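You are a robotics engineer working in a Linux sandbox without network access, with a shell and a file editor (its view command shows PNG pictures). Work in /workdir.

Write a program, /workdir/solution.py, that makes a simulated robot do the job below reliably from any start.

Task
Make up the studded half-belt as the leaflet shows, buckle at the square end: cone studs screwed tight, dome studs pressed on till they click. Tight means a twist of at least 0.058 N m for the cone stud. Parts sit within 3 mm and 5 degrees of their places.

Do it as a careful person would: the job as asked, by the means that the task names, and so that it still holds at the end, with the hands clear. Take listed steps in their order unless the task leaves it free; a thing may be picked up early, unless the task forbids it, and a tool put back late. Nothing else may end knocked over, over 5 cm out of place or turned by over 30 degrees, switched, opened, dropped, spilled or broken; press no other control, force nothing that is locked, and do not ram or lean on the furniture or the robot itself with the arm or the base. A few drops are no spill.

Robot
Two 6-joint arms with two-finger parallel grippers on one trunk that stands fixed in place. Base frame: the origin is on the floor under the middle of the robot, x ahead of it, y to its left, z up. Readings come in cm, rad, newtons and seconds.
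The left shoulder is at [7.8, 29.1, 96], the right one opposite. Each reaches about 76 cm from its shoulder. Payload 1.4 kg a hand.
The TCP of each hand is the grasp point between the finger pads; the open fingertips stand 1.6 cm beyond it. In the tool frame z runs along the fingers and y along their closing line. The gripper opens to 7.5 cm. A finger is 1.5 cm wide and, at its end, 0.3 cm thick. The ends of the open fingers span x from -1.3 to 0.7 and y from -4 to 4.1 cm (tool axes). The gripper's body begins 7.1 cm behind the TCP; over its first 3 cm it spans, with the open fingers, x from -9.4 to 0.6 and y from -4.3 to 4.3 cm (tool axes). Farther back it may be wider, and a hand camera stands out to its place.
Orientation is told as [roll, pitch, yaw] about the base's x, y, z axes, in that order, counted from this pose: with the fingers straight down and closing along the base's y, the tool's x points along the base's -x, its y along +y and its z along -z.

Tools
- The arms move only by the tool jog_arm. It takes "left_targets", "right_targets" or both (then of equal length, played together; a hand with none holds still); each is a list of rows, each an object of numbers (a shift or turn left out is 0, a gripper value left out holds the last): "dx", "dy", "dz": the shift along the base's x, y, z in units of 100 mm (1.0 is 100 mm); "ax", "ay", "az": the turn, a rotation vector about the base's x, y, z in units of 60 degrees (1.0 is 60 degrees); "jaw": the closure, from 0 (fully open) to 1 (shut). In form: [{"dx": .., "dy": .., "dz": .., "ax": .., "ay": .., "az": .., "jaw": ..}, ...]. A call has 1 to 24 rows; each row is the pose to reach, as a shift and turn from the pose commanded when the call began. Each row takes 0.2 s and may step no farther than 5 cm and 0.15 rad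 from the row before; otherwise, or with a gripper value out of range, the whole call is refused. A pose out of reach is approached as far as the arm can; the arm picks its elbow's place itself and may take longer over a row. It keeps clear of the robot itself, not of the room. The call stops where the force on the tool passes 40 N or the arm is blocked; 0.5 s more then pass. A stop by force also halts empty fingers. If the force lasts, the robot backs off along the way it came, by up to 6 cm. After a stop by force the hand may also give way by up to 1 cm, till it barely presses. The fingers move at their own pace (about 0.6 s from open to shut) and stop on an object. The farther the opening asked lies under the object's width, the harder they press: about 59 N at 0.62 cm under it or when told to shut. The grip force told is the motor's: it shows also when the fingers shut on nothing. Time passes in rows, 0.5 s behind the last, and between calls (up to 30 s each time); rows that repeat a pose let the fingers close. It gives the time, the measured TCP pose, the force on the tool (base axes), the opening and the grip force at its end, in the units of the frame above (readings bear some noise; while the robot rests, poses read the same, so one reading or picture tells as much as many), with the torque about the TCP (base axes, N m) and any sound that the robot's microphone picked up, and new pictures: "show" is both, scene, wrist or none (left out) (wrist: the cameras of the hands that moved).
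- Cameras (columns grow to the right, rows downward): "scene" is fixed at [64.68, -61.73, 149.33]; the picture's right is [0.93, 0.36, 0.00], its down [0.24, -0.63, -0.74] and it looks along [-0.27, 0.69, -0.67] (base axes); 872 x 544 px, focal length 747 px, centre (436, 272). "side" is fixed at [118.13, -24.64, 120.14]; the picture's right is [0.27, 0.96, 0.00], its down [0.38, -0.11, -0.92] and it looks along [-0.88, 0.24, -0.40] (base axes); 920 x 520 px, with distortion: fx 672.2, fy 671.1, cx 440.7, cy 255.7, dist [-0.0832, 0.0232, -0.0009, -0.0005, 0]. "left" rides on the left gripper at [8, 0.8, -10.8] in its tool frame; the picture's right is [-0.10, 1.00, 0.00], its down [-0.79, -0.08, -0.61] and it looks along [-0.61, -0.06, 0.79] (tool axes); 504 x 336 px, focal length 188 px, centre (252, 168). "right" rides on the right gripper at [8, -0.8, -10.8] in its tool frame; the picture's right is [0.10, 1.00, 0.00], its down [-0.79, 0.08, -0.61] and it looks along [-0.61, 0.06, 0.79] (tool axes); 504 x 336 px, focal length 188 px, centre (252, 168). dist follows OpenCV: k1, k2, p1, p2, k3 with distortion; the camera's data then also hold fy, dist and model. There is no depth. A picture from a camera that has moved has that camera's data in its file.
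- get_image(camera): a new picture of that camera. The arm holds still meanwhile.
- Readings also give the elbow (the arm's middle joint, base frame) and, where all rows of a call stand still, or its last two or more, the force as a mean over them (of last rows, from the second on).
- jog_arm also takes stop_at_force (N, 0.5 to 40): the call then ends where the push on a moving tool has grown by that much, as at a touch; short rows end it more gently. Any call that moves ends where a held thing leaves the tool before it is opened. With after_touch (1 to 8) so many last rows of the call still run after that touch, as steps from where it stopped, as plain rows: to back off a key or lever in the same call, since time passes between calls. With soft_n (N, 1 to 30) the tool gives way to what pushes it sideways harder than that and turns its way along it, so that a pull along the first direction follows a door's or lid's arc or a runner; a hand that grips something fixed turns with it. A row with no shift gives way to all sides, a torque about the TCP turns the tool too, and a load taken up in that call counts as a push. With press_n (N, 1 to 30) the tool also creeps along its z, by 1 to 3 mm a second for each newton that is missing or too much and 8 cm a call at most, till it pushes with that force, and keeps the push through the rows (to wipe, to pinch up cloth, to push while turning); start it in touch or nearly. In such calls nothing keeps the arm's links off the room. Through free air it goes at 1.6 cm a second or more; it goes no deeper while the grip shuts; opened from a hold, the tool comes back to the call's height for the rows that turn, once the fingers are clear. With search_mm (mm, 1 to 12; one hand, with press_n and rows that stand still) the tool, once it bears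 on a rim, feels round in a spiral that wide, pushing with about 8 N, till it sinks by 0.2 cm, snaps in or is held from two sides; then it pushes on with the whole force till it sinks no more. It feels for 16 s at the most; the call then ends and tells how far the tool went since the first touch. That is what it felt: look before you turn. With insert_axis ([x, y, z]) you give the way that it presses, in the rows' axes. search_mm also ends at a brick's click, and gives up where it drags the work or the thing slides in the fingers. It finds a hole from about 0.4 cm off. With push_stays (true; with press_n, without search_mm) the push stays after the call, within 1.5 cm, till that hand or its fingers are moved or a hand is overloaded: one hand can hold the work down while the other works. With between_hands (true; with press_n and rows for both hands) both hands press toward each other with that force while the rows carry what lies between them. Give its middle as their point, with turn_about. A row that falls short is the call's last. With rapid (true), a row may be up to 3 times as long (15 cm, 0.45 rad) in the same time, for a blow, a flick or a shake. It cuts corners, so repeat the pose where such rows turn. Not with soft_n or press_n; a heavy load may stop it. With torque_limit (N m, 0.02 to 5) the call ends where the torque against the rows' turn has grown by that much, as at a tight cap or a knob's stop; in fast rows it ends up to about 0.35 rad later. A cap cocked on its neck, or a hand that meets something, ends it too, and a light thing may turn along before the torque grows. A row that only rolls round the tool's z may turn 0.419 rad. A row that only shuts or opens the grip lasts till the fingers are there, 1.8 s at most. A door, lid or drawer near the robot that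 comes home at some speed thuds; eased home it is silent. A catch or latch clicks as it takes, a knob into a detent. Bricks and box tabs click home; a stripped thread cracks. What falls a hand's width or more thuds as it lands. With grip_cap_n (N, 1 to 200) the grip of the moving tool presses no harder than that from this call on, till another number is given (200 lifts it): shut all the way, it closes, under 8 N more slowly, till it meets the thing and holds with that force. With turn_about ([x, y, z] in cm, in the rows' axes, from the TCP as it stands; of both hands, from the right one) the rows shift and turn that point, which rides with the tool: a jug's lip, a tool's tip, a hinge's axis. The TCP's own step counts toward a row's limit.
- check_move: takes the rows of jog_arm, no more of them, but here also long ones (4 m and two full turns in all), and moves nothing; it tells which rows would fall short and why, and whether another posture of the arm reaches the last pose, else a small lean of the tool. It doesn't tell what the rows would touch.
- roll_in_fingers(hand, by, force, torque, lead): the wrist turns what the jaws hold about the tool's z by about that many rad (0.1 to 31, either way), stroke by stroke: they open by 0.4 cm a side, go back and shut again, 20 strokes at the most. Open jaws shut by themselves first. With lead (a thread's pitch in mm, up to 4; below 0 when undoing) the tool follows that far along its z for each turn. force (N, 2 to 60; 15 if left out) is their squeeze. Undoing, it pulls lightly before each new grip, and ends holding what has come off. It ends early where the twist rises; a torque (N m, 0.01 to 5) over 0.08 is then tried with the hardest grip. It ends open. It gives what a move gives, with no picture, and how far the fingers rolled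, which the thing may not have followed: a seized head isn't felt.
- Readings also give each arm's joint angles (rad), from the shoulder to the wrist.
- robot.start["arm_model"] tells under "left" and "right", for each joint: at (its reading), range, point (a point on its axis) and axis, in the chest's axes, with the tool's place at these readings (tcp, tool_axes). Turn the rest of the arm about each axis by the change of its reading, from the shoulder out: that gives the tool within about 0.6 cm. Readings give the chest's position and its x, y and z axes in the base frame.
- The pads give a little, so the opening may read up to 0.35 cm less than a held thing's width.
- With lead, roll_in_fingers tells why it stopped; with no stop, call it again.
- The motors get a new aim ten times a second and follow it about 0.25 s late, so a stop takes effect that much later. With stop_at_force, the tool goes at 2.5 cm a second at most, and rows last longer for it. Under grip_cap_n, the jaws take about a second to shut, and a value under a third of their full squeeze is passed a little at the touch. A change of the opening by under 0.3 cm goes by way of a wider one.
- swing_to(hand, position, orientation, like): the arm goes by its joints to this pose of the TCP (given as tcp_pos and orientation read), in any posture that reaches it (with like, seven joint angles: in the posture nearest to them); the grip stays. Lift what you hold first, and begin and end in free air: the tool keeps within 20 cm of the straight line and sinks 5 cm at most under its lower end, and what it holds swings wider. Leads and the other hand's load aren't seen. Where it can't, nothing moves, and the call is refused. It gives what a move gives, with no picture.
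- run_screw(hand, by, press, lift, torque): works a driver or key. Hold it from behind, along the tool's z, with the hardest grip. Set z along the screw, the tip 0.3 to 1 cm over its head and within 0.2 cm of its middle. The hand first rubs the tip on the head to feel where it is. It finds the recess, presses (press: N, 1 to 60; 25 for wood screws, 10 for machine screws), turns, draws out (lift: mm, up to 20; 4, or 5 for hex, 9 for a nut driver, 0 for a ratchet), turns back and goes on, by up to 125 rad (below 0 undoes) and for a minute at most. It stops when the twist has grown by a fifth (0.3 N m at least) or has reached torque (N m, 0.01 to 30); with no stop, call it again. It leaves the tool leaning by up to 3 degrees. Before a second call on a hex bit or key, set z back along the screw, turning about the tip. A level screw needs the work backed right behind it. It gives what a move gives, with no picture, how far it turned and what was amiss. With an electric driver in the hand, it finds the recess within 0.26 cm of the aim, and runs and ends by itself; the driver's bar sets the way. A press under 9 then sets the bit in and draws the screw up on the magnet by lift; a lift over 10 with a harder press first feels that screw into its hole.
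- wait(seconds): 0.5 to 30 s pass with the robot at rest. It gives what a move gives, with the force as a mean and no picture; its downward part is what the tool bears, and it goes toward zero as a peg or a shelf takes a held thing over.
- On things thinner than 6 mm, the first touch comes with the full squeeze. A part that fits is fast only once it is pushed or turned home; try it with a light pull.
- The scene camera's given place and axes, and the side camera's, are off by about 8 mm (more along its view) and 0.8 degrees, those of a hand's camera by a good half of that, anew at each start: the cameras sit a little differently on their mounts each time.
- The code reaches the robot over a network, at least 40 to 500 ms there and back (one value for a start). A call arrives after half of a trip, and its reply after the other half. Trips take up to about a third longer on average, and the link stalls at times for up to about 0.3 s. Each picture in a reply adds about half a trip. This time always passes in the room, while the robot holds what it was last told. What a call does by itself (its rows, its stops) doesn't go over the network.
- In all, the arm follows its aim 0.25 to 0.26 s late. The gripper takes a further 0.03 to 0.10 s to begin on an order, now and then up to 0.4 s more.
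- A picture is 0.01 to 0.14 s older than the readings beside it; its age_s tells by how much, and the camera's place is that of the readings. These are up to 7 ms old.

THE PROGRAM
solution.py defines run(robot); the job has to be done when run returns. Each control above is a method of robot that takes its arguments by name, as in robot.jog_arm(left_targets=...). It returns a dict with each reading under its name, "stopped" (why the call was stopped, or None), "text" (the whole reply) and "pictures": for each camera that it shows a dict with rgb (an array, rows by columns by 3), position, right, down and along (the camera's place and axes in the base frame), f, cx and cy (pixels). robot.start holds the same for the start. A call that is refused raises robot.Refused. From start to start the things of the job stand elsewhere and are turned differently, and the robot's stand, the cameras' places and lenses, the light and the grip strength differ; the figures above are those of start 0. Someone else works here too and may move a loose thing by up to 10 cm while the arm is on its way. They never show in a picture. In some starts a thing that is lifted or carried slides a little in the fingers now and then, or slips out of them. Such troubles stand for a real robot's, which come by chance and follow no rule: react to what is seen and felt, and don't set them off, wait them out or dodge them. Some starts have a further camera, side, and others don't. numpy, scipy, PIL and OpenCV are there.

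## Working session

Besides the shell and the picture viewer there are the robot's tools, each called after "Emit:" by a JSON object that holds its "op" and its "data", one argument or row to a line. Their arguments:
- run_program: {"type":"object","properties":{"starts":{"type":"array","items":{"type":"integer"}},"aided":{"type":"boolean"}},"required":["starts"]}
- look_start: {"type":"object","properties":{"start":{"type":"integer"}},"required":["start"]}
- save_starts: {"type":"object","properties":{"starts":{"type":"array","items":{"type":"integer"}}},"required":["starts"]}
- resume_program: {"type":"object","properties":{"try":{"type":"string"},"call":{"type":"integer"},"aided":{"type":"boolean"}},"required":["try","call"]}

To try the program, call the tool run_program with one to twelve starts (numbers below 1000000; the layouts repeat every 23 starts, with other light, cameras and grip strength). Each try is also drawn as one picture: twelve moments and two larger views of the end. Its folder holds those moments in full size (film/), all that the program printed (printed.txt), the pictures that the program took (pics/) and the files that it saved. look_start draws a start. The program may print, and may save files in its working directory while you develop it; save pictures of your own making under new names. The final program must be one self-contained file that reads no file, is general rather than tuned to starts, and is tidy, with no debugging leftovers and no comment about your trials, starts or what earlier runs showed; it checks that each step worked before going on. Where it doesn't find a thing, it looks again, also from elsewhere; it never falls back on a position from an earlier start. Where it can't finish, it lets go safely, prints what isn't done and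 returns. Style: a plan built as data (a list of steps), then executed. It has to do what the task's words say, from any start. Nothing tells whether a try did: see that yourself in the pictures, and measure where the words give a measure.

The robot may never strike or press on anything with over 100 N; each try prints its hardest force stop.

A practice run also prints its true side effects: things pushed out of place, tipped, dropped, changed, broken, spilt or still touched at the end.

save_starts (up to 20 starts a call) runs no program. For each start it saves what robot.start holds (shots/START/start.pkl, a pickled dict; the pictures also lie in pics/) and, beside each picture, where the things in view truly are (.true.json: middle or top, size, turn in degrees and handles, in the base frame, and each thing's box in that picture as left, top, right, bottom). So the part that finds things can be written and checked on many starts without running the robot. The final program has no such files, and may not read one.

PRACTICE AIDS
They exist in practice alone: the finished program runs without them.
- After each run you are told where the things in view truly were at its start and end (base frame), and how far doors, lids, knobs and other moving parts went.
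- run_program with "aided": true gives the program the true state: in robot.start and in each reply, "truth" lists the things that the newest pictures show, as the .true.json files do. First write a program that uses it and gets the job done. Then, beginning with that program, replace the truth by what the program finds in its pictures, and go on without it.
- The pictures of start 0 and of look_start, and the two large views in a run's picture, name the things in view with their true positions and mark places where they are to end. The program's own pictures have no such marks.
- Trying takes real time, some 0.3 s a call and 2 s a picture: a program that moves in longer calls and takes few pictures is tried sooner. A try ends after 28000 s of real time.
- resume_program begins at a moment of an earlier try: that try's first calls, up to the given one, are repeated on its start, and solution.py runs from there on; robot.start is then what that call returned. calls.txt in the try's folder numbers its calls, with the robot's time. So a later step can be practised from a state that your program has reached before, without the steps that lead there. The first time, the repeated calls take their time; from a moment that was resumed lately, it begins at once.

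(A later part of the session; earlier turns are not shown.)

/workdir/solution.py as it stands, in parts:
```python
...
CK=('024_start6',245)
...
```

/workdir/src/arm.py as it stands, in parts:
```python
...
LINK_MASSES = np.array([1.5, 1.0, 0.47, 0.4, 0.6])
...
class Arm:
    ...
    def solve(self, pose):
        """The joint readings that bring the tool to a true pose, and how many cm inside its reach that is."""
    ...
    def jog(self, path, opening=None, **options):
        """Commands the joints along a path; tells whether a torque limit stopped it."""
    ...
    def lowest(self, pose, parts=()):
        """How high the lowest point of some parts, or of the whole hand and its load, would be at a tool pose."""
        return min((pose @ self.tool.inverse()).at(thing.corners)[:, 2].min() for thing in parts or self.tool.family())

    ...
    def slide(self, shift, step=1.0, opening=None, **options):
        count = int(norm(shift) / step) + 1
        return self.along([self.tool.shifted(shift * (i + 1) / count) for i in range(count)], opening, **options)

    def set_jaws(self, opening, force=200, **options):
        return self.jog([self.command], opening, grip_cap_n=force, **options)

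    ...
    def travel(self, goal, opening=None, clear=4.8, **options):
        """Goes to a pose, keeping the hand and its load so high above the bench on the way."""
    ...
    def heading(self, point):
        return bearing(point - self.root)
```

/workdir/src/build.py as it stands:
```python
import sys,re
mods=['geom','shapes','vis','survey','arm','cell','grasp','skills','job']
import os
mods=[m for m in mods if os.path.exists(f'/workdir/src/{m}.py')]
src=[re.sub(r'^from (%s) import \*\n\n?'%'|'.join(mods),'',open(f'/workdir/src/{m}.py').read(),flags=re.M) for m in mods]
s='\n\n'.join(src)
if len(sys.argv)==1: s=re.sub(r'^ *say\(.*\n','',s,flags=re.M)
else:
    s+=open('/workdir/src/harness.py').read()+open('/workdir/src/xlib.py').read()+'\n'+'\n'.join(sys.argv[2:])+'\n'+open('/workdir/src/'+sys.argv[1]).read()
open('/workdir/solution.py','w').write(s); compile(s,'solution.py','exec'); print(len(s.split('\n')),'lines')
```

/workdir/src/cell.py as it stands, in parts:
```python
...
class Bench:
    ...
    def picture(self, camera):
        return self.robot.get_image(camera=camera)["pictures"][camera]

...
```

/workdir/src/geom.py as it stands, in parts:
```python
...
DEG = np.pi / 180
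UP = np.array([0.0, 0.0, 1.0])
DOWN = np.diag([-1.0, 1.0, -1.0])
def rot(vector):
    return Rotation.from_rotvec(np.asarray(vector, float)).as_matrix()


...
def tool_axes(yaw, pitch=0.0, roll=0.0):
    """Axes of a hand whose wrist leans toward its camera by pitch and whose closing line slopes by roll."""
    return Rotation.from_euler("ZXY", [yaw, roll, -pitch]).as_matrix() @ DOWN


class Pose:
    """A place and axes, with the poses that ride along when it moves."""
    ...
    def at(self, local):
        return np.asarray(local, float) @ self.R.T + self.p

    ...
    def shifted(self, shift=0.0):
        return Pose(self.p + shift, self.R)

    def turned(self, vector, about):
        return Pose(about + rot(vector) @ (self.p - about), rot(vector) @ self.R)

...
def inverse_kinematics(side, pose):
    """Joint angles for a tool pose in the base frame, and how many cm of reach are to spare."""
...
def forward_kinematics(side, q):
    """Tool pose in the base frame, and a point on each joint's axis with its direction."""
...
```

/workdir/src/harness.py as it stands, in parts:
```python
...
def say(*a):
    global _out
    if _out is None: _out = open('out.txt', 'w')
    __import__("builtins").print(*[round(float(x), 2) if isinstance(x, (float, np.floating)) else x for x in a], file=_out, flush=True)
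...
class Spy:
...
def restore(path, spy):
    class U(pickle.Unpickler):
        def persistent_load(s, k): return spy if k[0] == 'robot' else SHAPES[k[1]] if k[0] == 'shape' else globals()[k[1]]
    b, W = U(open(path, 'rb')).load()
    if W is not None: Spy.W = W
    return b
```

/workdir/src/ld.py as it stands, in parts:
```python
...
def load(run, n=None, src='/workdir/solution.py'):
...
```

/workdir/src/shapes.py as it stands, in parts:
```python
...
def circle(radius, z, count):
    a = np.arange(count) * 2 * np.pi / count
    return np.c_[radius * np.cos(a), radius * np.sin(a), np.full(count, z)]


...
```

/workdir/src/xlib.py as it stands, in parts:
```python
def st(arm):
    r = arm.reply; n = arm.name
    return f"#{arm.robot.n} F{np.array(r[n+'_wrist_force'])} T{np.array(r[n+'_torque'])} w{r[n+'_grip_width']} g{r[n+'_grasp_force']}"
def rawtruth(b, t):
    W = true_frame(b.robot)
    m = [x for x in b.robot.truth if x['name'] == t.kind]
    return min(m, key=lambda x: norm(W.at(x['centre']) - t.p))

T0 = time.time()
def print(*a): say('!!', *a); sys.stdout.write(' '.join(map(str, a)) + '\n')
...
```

```bash
cd /workdir/src; export OPENBLAS_NUM_THREADS=1; python - <<'P'
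import pickle,numpy as np
from geom import *
np.set_printoptions(precision=3,suppress=True,linewidth=200)
log,looks=pickle.load(open('/workdir/runs/024_start6/log.pkl','rb'))
for n,name,kw,r in log:
    if 155<n<260 and r.get('truth') and (name=='get_image' or kw.get('show')=='wrist'):
        c=[x for x in r['truth'] if x['name']=='cone stud' and x['centre'][2]>76]; s=[x for x in r['truth'] if x['name']=='backing strap']
        if c and s: print(n,c[0]['yaw'],s[0]['yaw'],c[0]['foot_top_z'],s[0]['centre'],end=' | ')
# joint stiffness
for run in ('024_start6','024_start0'):
  log,looks=pickle.load(open(f'/workdir/runs/{run}/log.pkl','rb'))
  for nm,side in (('left',1),('right',-1)):
    rd=lambda r: Pose(r[nm+'_tcp_pos'],Rotation.from_euler('xyz',r[nm+'_orientation']).as_matrix()@DOWN)
    cmd=rd(log[0][3]) if nm+'_targets' not in log[0][2] else None; D=[]
    for n,name,kw,r in log:
        if name!='jog_arm' or nm+'_targets' not in kw: continue
        if cmd is None: cmd=forward_kinematics(side,np.array([-.45,0,1.8,1.35,np.pi/2,0]))[0]; continue
        if r['stopped']: break
        x=kw[nm+'_targets'][-1]; cmd=Pose(cmd.p+10*np.array([x['dx'],x['dy'],x['dz']]),rot(np.array([x['ax'],x['ay'],x['az']])*60*DEG)@cmd.R)
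        q=np.delete(r[nm+'_joint angles'],2); qc=inverse_kinematics(side,cmd)[0]; qm=inverse_kinematics(side,rd(r))[0]
        P,pts,ax=forward_kinematics(side,qm); J=np.hstack([np.cross(ax,P.p-pts)/100,ax])
        D.append(np.r_[qc-qm,J@np.r_[r[nm+'_wrist_force'],r[nm+'_torque']]])
    D=np.array(D); print('\n',run,nm,len(D))
    for j in range(6):
        a=np.polyfit(D[:,6+j],D[:,j],1); print(j,'K %.1f'%(-1/a[0]),'corr %.2f'%np.corrcoef(D[:,j],D[:,6+j])[0,1],'sd dq %.4f tau %.3f'%(D[:,j].std(),D[:,6+j].std()),end=' ; ')
P
```

```text
159 7.0 -45.0 [76.5, 78.6] [52.7, 6.0, 75.6] | 165 -29.0 -45.0 [76.5, 78.6] [52.7, 6.1, 75.6] | 166 -29.0 -45.0 [76.5, 78.6] [52.7, 6.1, 75.6] | 169 -29.0 -45.0 [76.5, 78.6] [52.7, 6.1, 75.6] | 181 -70.0 -45.0 [76.4, 78.5] [52.6, 6.3, 75.6] | 196 158.0 -45.0 [76.3, 78.4] [52.8, 6.4, 75.6] | 211 30.0 -45.0 [76.2, 78.3] [52.8, 6.5, 75.6] | 225 -125.0 -45.0 [76.1, 78.1] [52.8, 6.5, 75.6] | 236 22.0 -45.0 [76.0, 78.1] [52.8, 6.6, 75.6] | 243 -22.0 -45.0 [76.0, 78.1] [53.0, 6.6, 75.6] | 250 -59.0 -69.0 [76.0, 78.1] [56.9, 9.7, 75.6] | 256 -59.0 -69.0 [76.0, 78.1] [56.9, 9.7, 75.6] | 
 024_start6 left 146
0 K 17959.8 corr -0.01 sd dq 0.0014 tau 0.348 ; 1 K 930.9 corr -0.37 sd dq 0.0051 tau 1.757 ; 2 K 272.2 corr -0.51 sd dq 0.0096 tau 1.331 ; 3 K 421.8 corr -0.17 sd dq 0.0111 tau 0.777 ; 4 K 391.7 corr -0.13 sd dq 0.0045 tau 0.227 ; 5 K 73.5 corr -0.31 sd dq 0.0030 tau 0.068 ; 
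 024_start6 right 86
0 K 1338.7 corr -0.35 sd dq 0.0015 tau 0.706 ; 1 K 1351.8 corr -0.21 sd dq 0.0052 tau 1.472 ; 2 K 522.4 corr -0.28 sd dq 0.0104 tau 1.512 ; 3 K -2036.1 corr 0.07 sd dq 0.0077 tau 1.160 ; 4 K -360.7 corr 0.15 sd dq 0.0055 tau 0.304 ; 5 K 66.4 corr -0.66 sd dq 0.0050 tau 0.218 ; 
 024_start0 left 181
0 K -8015.9 corr 0.03 sd dq 0.0013 tau 0.275 ; 1 K 491.4 corr -0.47 sd dq 0.0049 tau 1.123 ; 2 K -1952.0 corr 0.08 sd dq 0.0078 tau 1.167 ; 3 K 450.9 corr -0.23 sd dq 0.0082 tau 0.863 ; 4 K -141608.2 corr 0.00 sd dq 0.0030 tau 0.103 ; 5 K 97.7 corr -0.18 sd dq 0.0027 tau 0.047 ; 
 024_start0 right 6
0 K -234.7 corr 0.39 sd dq 0.0031 tau 0.283 ; 1 K 135.8 corr -0.70 sd dq 0.0035 tau 0.333 ; 2 K -186.9 corr 0.48 sd dq 0.0045 tau 0.406 ; 3 K 63.0 corr -0.73 sd dq 0.0071 tau 0.329 ; 4 K -76.5 corr 0.28 sd dq 0.0053 tau 0.114 ; 5 K 49.8 corr -0.39 sd dq 0.0024 tau 0.047 ; 
```

```bash
cd /workdir/src; export OPENBLAS_NUM_THREADS=1; cat > t7.py <<'P'
import pickle,numpy as np,cv2
from geom import *
np.set_printoptions(precision=3,suppress=True,linewidth=200)
A=[]
for run in ('024_start6','024_start0'):
  log,looks=pickle.load(open(f'/workdir/runs/{run}/log.pkl','rb'))
  for nm,side in (('left',1),('right',-1)):
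    rd=lambda r: Pose(r[nm+'_tcp_pos'],Rotation.from_euler('xyz',r[nm+'_orientation']).as_matrix()@DOWN)
    cmd=None; D=[]
    for n,name,kw,r in log:
        if name!='jog_arm' or nm+'_targets' not in kw: continue
        if cmd is None: cmd=forward_kinematics(side,np.array([-.45,0,1.8,1.35,np.pi/2,0]))[0]; continue
        if r['stopped']: break
        x=kw[nm+'_targets'][-1]; cmd=Pose(cmd.p+10*np.array([x['dx'],x['dy'],x['dz']]),rot(np.array([x['ax'],x['ay'],x['az']])*60*DEG)@cmd.R)
        qc=inverse_kinematics(side,cmd)[0]; qm=inverse_kinematics(side,rd(r))[0]
        P,pts,ax=forward_kinematics(side,qm); J=np.hstack([np.cross(ax,P.p-pts)/100,ax])
        D.append(np.r_[qc-qm,J@np.r_[r[nm+'_wrist_force'],r[nm+'_torque']],qm])
    d=np.diff(np.array(D),axis=0); A+=list(d[np.abs(d[:,12:]).max(1)<0.15])
A=np.array(A); im=np.full((300,1800,3),255,np.uint8)
for j in range(6):
    x,y=A[:,j],A[:,6+j]; print(j,'K %.1f'%(y.std()/x.std()),'corr %.2f'%np.corrcoef(x,y)[0,1],'sd dq %.4f tau %.3f'%(x.std(),y.std()))
    for a,b in zip(x/x.std(),y/y.std()): cv2.circle(im,(int(150+300*j+a*35),int(150+b*35)),2,(0,0,0),-1)
cv2.imwrite('/workdir/tmp/m.png',im)
P
python t7.py
```

```text
0 K 318.8 corr 0.08 sd dq 0.0013 tau 0.417
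1 K 272.1 corr -0.40 sd dq 0.0046 tau 1.250
2 K 194.5 corr 0.03 sd dq 0.0076 tau 1.482
3 K 141.5 corr -0.14 sd dq 0.0079 tau 1.112
4 K 82.0 corr -0.13 sd dq 0.0024 tau 0.193
5 K 43.6 corr -0.04 sd dq 0.0018 tau 0.079
```

View /workdir/tmp/m.png

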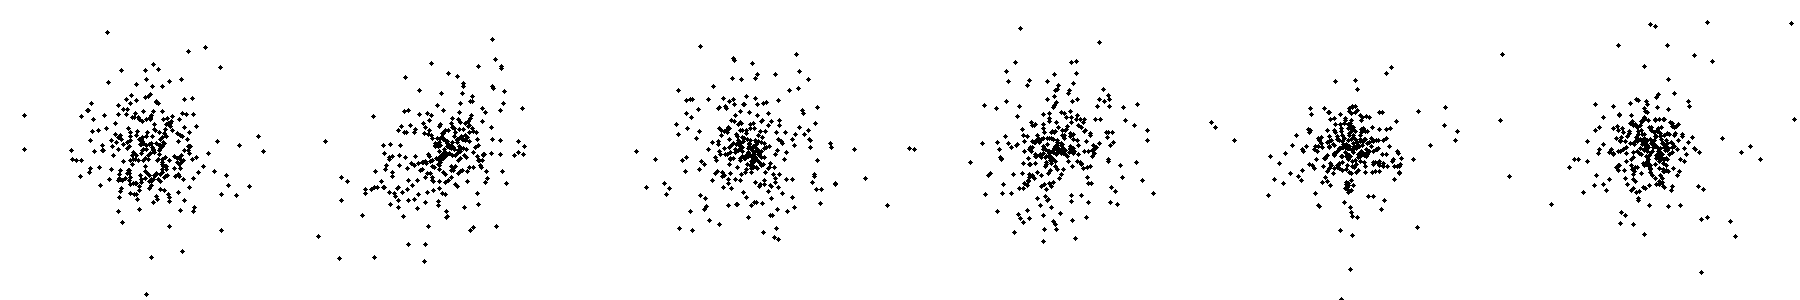

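```bash
cd /workdir/src; export OPENBLAS_NUM_THREADS=1; cat > t7.py <<'P'
import pickle,numpy as np,cv2
from arm import *
np.set_printoptions(precision=3,suppress=True,linewidth=200)
for run in ('024_start6','024_start0'):
  log,looks=pickle.load(open(f'/workdir/runs/{run}/log.pkl','rb'))
  for nm,side in (('left',1),('right',-1)):
    rd=lambda r: Pose(r[nm+'_tcp_pos'],Rotation.from_euler('xyz',r[nm+'_orientation']).as_matrix()@DOWN)
    cmd=None; D=[]
    for n,name,kw,r in log:
        if name!='jog_arm' or nm+'_targets' not in kw: continue
        if cmd is None: cmd=forward_kinematics(side,np.array([-.45,0,1.8,1.35,np.pi/2,0]))[0]; continue
        if r['stopped']: break
        x=kw[nm+'_targets'][-1]; cmd=Pose(cmd.p+10*np.array([x['dx'],x['dy'],x['dz']]),rot(np.array([x['ax'],x['ay'],x['az']])*60*DEG)@cmd.R)
        qc=inverse_kinematics(side,cmd)[0]; qm=inverse_kinematics(side,rd(r))[0]
        pose,points,axes=forward_kinematics(side,qm)
        centres = np.vstack([(points[1:4] + points[2:5]) / 2, points[5] + np.outer([3.5, 8.0], pose.R[:, 2])])
        moments = np.cross(centres - points[:, None], -0.0981 * UP) * LINK_MASSES[:, None]
        load = np.triu(np.einsum("jlk,jk->jl", moments, axes), -1).sum(1)
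        D.append(np.r_[qc-qm,load,np.cross(axes,pose.p-points)[:,2]/100*r[nm+'_wrist_force'][2],r[nm+'_wrist_force'][2]])
    D=np.array(D)
    if len(D)<20: continue
    print(run,nm)
    for j in range(1,6):
        X=np.c_[D[:,6+j],D[:,12+j],np.ones(len(D))]; c=np.linalg.lstsq(X,D[:,j]*1000,rcond=None)[0]
        print(' ',j,'mrad/Nm grav, force, const',c,'mean dq %.1f load %.2f sd %.2f res %.1f'%(D[:,j].mean()*1000,D[:,6+j].mean(),D[:,6+j].std(),(D[:,j]*1000-X@c).std()))
P
python t7.py
```

```text
024_start6 left
  1 mrad/Nm grav, force, const [-0.08  -1.346  1.097] mean dq 1.3 load 11.07 sd 2.62 res 4.5
  2 mrad/Nm grav, force, const [ 0.375 -5.148 -1.418] mean dq 2.8 load 4.80 sd 1.08 res 7.6
  3 mrad/Nm grav, force, const [ -3.128 -10.066  -2.474] mean dq -3.1 load 0.62 sd 0.46 res 10.5
  4 mrad/Nm grav, force, const [12.111 -4.911 -0.802] mean dq 0.2 load 0.07 sd 0.13 res 4.1
  5 mrad/Nm grav, force, const [-0.    10.016  0.128] mean dq 0.2 load -0.00 sd 0.00 res 2.9
024_start6 right
  1 mrad/Nm grav, force, const [-0.169 -1.55   0.452] mean dq -1.0 load 12.89 sd 1.68 res 4.9
  2 mrad/Nm grav, force, const [  3.348  -3.815 -12.923] mean dq 6.4 load 5.44 sd 0.36 res 10.0
  3 mrad/Nm grav, force, const [ 1.504 11.899 -8.705] mean dq -8.5 load 0.75 sd 0.14 res 7.3
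  4 mrad/Nm grav, force, const [-13.199 -32.27   -2.657] mean dq -1.9 load 0.02 sd 0.22 res 4.7
  5 mrad/Nm grav, force, const [   0.    -539.459   -0.357] mean dq -0.9 load -0.00 sd 0.00 res 4.8
024_start0 left
  1 mrad/Nm grav, force, const [ 0.708 -2.608 -5.929] mean dq 3.3 load 11.63 sd 2.06 res 3.8
  2 mrad/Nm grav, force, const [-2.979 -1.796 12.078] mean dq -2.5 load 5.04 sd 0.58 res 7.5
  3 mrad/Nm grav, force, const [ 0.97 19.34 -2.86] mean dq -3.1 load 0.59 sd 0.30 res 7.6
  4 mrad/Nm grav, force, const [-15.512   2.206  -0.071] mean dq -0.7 load 0.04 sd 0.06 res 2.9
  5 mrad/Nm grav, force, const [   0.    -176.16    -0.609] mean dq -0.8 load -0.00 sd 0.00 res 2.6
```

```bash
cd /workdir/src; cat > x5.py <<'E'
def run(robot):
    spy = Spy(robot, CK[1]); b = restore(f'/workdir/runs/{CK[0]}/ck/{CK[1]}.pkl', spy)
    arm = b.arms[1]; t = b.strap.riders[-1]
    try:
        arm.slide(4 * UP)
        for spot, pitch, swing in (([17, -8, 0], 20, 0), ([17, -8, 0], 40, 45)):
            g = Pose(spot, tool_axes(arm.heading(spot) + swing * DEG, pitch * DEG)); g = g.shifted(-arm.lowest(g) * UP)
            arm.travel(g.shifted(1 * UP), 0)
            for h in (1.0, -0.5, -1.1):
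                D = []
                for k in range(4):
                    q = arm.solve(g.shifted(h * UP))[0]
                    arm.jog([q + [0.012 * (-1) ** k, 0, 0, 0, 0, 0]] * 2); r = arm.reply
                    D.append(np.r_[1000 * (arm.command - arm.joints), 1000 * (arm.command - np.delete(r['right_joint angles'], 2)), r['right_wrist_force']])
                D = np.mean(D, 0); P, pts, ax = forward_kinematics(-1, arm.joints)
                say(h, D[:6].round(1), D[6:12].round(1), D[12:], 'lever', np.cross(ax, P.at([.66, 0, 1.6]) - pts)[:, 2].round(1), 'slid', (arm.tool.p - g.p) @ rot(arm.heading(spot) * UP))
            arm.slide(4 * UP)
    except Exception: say(traceback.format_exc())
E
python build.py x5.py "CK=('024_start6',245)"
```

```text
1656 lines
```

Emit:
{"op": "resume_program", "data": {
  "try": "024_start6",
  "call": 245,
  "aided": true
}}

```text
start 6: the program ran to its end; ended at 654 s after 29 calls; force stops 0; side effects: none; picture: runs/026_start6/film.png
truly, at the start (base frame, cm): buckle tab middle [28.5, 9.5, 75.5], turned -25.0 degrees; ring tab middle [56.5, -16.8, 75.5], turned 140.0 degrees; filler strip middle [72.7, 0.8, 75.5], turned -57.0 degrees; face strap middle [52.7, 20.7, 75.4], turned -45.0 degrees; rosette washer middle [48.1, -0.9, 75.3], turned -47.0 degrees; rosette washer middle [52.0, -5.0, 75.3], turned -47.0 degrees; cone stud middle [36.1, 3.5, 75.0], turned -51.0 degrees; cone stud middle [41.5, 2.0, 75.0], turned -37.0 degrees; cone stud middle [38.3, -4.7, 75.0], turned 61.0 degrees; cone stud middle [46.2, -12.5, 75.0], turned 15.0 degrees; dome stud middle [44.8, 3.3, 74.6], turned 152.0 degrees; dome stud middle [43.9, -4.1, 74.6], turned -51.0 degrees; dome stud middle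 [41.6, -8.3, 74.6], turned -50.0 degrees; strap rest middle [28.6, 9.4, 74.6], turned -25.0 degrees; brown box lid flap middle [21.8, 34.1, 74.1], turned to 0.0 degrees (shut 90.0, open 0.0); backing strap middle [52.7, 6.0, 75.6], turned -45.0 degrees
truly, at the end (base frame, cm): buckle tab middle [45.6, 14.0, 75.1], turned -45.0 degrees; ring tab middle [60.6, -1.2, 75.1], turned 134.0 degrees; filler strip middle [53.3, 6.3, 75.1], turned -45.0 degrees; face strap middle [53.3, 6.3, 75.6], turned -45.0 degrees; rosette washer middle [45.5, 14.2, 75.9], turned -16.0 degrees; rosette washer middle [61.2, -1.7, 75.9], turned -70.0 degrees; cone stud middle [36.1, 3.5, 75.0], turned -51.0 degrees; cone stud middle [41.5, 2.0, 75.0], turned -37.0 degrees; cone stud middle [38.3, -4.7, 75.0], turned 61.0 degrees; cone stud middle [61.2, -1.7, 77.1], turned -22.0 degrees; dome stud middle [44.8, 3.3, 74.6], turned 152.0 degrees; dome stud middle [43.9, -4.1, 74.6], turned -51.0 degrees; dome stud middle [41.6, -8.3, 74.6], turned -50.0 degrees; strap rest middle [55.4, -16.8, 74.6], turned -31.0 degrees; washer rest middle [50.1, -3.0, 74.6], turned -47.0 degrees; strap rest middle [72.7, 0.8, 74.6], turned -57.0 degrees
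truly, parts that move: brown box lid flap turns from 90 (shut) to 0 (open) degrees: 0 at the start, 0 to 0 on the way, 0 at the end
```

```bash
cd /workdir; cat runs/$(ls runs | tail -1)/out.txt | sed 's/  */ /g' | cut -c1-250
```

```text
1.0 [ -2.7 -16.3 26.6 -11.5 -2.9 -1.8] [ -2.4 -14.4 22.1 -9.2 -2. -1.6] [ 2.35 0.77 -0.68] lever [ 0. -54.4 -28.4 -3.2 -0.3 0.1] slid [ 0.01 -0.53 0.81]
-0.5 [ -1.7 -8.2 32.9 -35.1 -6.7 0.5] [ -2. -9.2 34.7 -36.1 -7. -0.2] [0.73 0.33 6.38] lever [ 0. -54.2 -28.1 -2.9 -0.5 0.1] slid [-0.16 -0.28 -0.1 ]
-1.1 [ -0.2 -17.7 71.2 -67.8 -2.1 0.5] [ -0.3 -17.4 71.5 -67.5 -2.5 0.3] [-1.62 -0.65 13.22] lever [ 0. -54.1 -28. -2.8 -0.6 0.2] slid [-0.21 -0.3 -0.28]
1.0 [-0.9 -5.6 8.5 -1.6 -2.9 -2. ] [-1. -6. 9.6 -2.3 -2.3 -1.6] [-1.2 -0.7 0.57] lever [ 0. -54.5 -31. -7.7 -5.7 0.2] slid [ 0.12 -0.61 0.87]
-0.5 [ 1.3 5.9 0.1 -0.3 11.9 -9.3] [ 0.9 6.4 -0.2 -0.7 11.7 -9.1] [-0.93 -2.15 7.53] lever [ 0. -54.5 -30.8 -7.7 -6.1 0.3] slid [ 0.09 -0.17 -0.07]
-1.1 [ 4.5 12.7 5. -14.1 24.9 -11.8] [ 4.9 12.1 5.6 -15.8 24.6 -11.6] [-6.25 -4.57 11.82] lever [ 0. -54.4 -30.6 -7.7 -6.4 0.3] slid [ 0.04 -0.09 -0.25]
```

```bash
cd /workdir/src; cat > x5.py <<'E'
def run(robot):
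    spy = Spy(robot, CK[1]); b = restore(f'/workdir/runs/{CK[0]}/ck/{CK[1]}.pkl', spy)
    arm = b.arms[1]; t = b.strap.riders[-1]; T0 = arm.tool.shifted(); lag = arm.command - arm.joints
    def give(q):
        pose, points, axes = forward_kinematics(arm.side, q)
        return -np.cross(axes, pose.at(1.2 * UP) - points)[:, 2] / 100 / np.repeat([400, 50], 3)
    def Q(a, f=0):
        q = arm.solve(T0.turned(-a * DEG * UP, t.p))[0]; return q + lag + f * give(q)
    ang = lambda: -(((arm.tool.yaw - T0.yaw) / DEG + 180) % 360 - 180)
    def rep(tag, pic=False):
        s = ''
        if pic:
            b.picture('right'); c = rawtruth(b, t); s = f"cone {c['centre'][:2]} rel {c['yaw'] - rawtruth(b, b.strap)['yaw']} strap {rawtruth(b, b.strap)['yaw']}"
        say(tag, 'a', round(ang()), (arm.tool.at(1.2 * UP) - t.p).round(1), st(arm)[4:-12], s)
    def steps(angles, f):
        out = []
        for a in angles:
            arm.jog([Q(a, f)]); r = arm.reply; out.append(f"{ang():.0f}:{r['right_torque'][2]}/{r['right_wrist_force'][2]:.0f}")
        say(*out)
    try:
        arm.jog([Q(30), Q(60)]); arm.set_jaws(0, 200); rep('closed', True)
        for f in (5, 10): arm.jog([Q(60, f)]); rep(f'push {f}')
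        arm.jog([Q(a, 10) for a in range(54, -11, -6)]); rep('undone', True)
        for lim, step in ((0.05, 3), (0.1, 3), (0.15, 3), (0.1, 6)):
            s = arm.jog([Q(a, 10) for a in range(-6 + step, 67, step)], torque_limit=lim); rep(f'limit {lim} {s}', True)
            a0 = ang(); arm.jog([Q(a0, 10)] * 2 + [Q(a, 10) for a in np.linspace(a0, -6, 12)]); rep('undone', True)
        steps(range(0, 73, 8), 10); rep('end', True)
    except Exception: say(traceback.format_exc())
E
python build.py x5.py "CK=('024_start6',245)"
```

```text
1666 lines
```

Emit:
{"op": "resume_program", "data": {
  "try": "024_start6",
  "call": 245,
  "aided": true
}}

```text
start 6: the program ran to its end; ended at 676 s after 34 calls; force stops 0; side effects: belt cone d is still touched; picture: runs/027_start6/film.png
truly, at the start (base frame, cm): buckle tab middle [28.5, 9.5, 75.5], turned -25.0 degrees; ring tab middle [56.5, -16.8, 75.5], turned 140.0 degrees; filler strip middle [72.7, 0.8, 75.5], turned -57.0 degrees; face strap middle [52.7, 20.7, 75.4], turned -45.0 degrees; rosette washer middle [48.1, -0.9, 75.3], turned -47.0 degrees; rosette washer middle [52.0, -5.0, 75.3], turned -47.0 degrees; cone stud middle [36.1, 3.5, 75.0], turned -51.0 degrees; cone stud middle [41.5, 2.0, 75.0], turned -37.0 degrees; cone stud middle [38.3, -4.7, 75.0], turned 61.0 degrees; cone stud middle [46.2, -12.5, 75.0], turned 15.0 degrees; dome stud middle [44.8, 3.3, 74.6], turned 152.0 degrees; dome stud middle [43.9, -4.1, 74.6], turned -51.0 degrees; dome stud middle [41.6, -8.3, 74.6], turned -50.0 degrees; strap rest middle [28.6, 9.4, 74.6], turned -25.0 degrees; brown box lid flap middle [21.8, 34.1, 74.1], turned to 0.0 degrees (shut 90.0, open 0.0); backing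 strap middle [52.7, 6.0, 75.6], turned -45.0 degrees
truly, at the end (base frame, cm): buckle tab middle [45.8, 14.3, 75.1], turned -45.0 degrees; ring tab middle [60.9, -0.8, 75.1], turned 135.0 degrees; filler strip middle [53.6, 6.6, 75.1], turned -45.0 degrees; face strap middle [53.6, 6.7, 75.6], turned -45.0 degrees; rosette washer middle [45.7, 14.5, 75.9], turned -15.0 degrees; rosette washer middle [61.6, -1.3, 75.9], turned -71.0 degrees; cone stud middle [36.1, 3.5, 75.0], turned -51.0 degrees; cone stud middle [41.5, 2.0, 75.0], turned -37.0 degrees; cone stud middle [38.3, -4.7, 75.0], turned 61.0 degrees; cone stud middle [61.5, -1.3, 77.1], turned -38.0 degrees; dome stud middle [44.8, 3.3, 74.6], turned 152.0 degrees; dome stud middle [43.9, -4.1, 74.6], turned -51.0 degrees; dome stud middle [41.6, -8.3, 74.6], turned -50.0 degrees; washer rest middle [50.1, -3.0, 74.6], turned -47.0 degrees; backing strap middle [53.3, 7.0, 75.6], turned -45.0 degrees; strap rest middle [72.7, 0.8, 74.6], turned -57.0 degrees
truly, parts that move: brown box lid flap turns from 90 (shut) to 0 (open) degrees: 0 at the start, 0 to 0 on the way, 0 at the end
```

```bash
cd /workdir; cat runs/$(ls runs | tail -1)/out.txt | sed 's/  */ /g' | cut -c1-150
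```

```text
closed a 60 [0.2 0.3 0.7] F[-0.7 -0.5 -0.8] T[0.01 0. 0.03 cone [61.2, -1.5] rel 23.0 strap -45.0
push 5 a 60 [0.1 0.2 0.5] F[-3.4 -2.3 4.8] T[ 0.03 -0.01 0.06 
push 10 a 60 [0.1 0.2 0.4] F[-8.6 -5.8 8.4] T[ 0.12 -0.14 0.12 
undone a -6 [-0.1 0.4 0.3] F[-8.7 -3.3 8.1] T[-0.01 -0.21 -0.05] cone [61.3, -1.5] rel 82.0 strap -45.0
 #253 stopped in row 9 (right hand): the torque grew by the amount asked; the commanded pose is now the measured one
limit 0.05 True a 18 [-0.1 0.7 0.6] F[ 0.3 -0.2 0.3] T[ 0.13 -0.04 -0.02] cone [61.4, -1.4] rel 58.0 strap -45.0
undone a -6 [-0.1 0.5 0.3] F[-6.5 -1.9 8.3] T[ 0.19 -0.01 -0.06] cone [61.4, -1.4] rel 82.0 strap -45.0
 #257 stopped in row 14 (right hand): the torque grew by the amount asked; the commanded pose is now the measured on
limit 0.1 True a 34 [0.2 0.7 0.7] F[-1.1 -2.1 -0.1] T[ 0.09 0.02 -0.04] cone [61.5, -1.3] rel 42.0 strap -45.0
undone a -6 [-0.1 0.6 0.3] F[-3.7 -0.8 6.2] T[ 0.07 0.19 -0.06] cone [61.5, -1.3] rel 82.0 strap -45.0
 #261 stopped in row 18 (right hand): the torque grew by the amount asked; the commanded pose is now the measured on
limit 0.15 True a 45 [0.3 0.8 0.7] F[2.8 1. 1.7] T[-0.04 0.06 -0.01] cone [61.6, -1.2] rel 31.0 strap -44.0
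undone a -7 [-0.1 0.8 0.3] F[-5.9 -1.4 5.6] T[ 0.22 0.09 -0.08] cone [61.6, -1.2] rel 81.0 strap -44.0
 #265 stopped in row 8 (right hand): the torque grew by the amount asked; the commanded pose is now the measured one
limit 0.1 True a 36 [0.2 1. 0.7] F[1. 0.8 0.2] T[ 0.04 0. -0.06] cone [61.7, -1.1] rel 39.0 strap -44.0
undone a -7 [-0.1 0.7 0.4] F[-5.3 -0.9 5.3] T[ 0.16 0.15 -0.08] cone [61.6, -1.2] rel 81.0 strap -44.0
-2:0.05/6 6:0.12/6 14:0.09/5 22:0.06/7 31:0.12/6 39:0.16/4 47:0.2/5 55:0.2/6 63:0.26/8 70:0.31/9
end a 70 [0.2 0.2 0. ] F[ 0.8 -0.3 8.7] T[0.16 0.16 0.31 cone [61.5, -1.3] rel 7.0 strap -45.0
```

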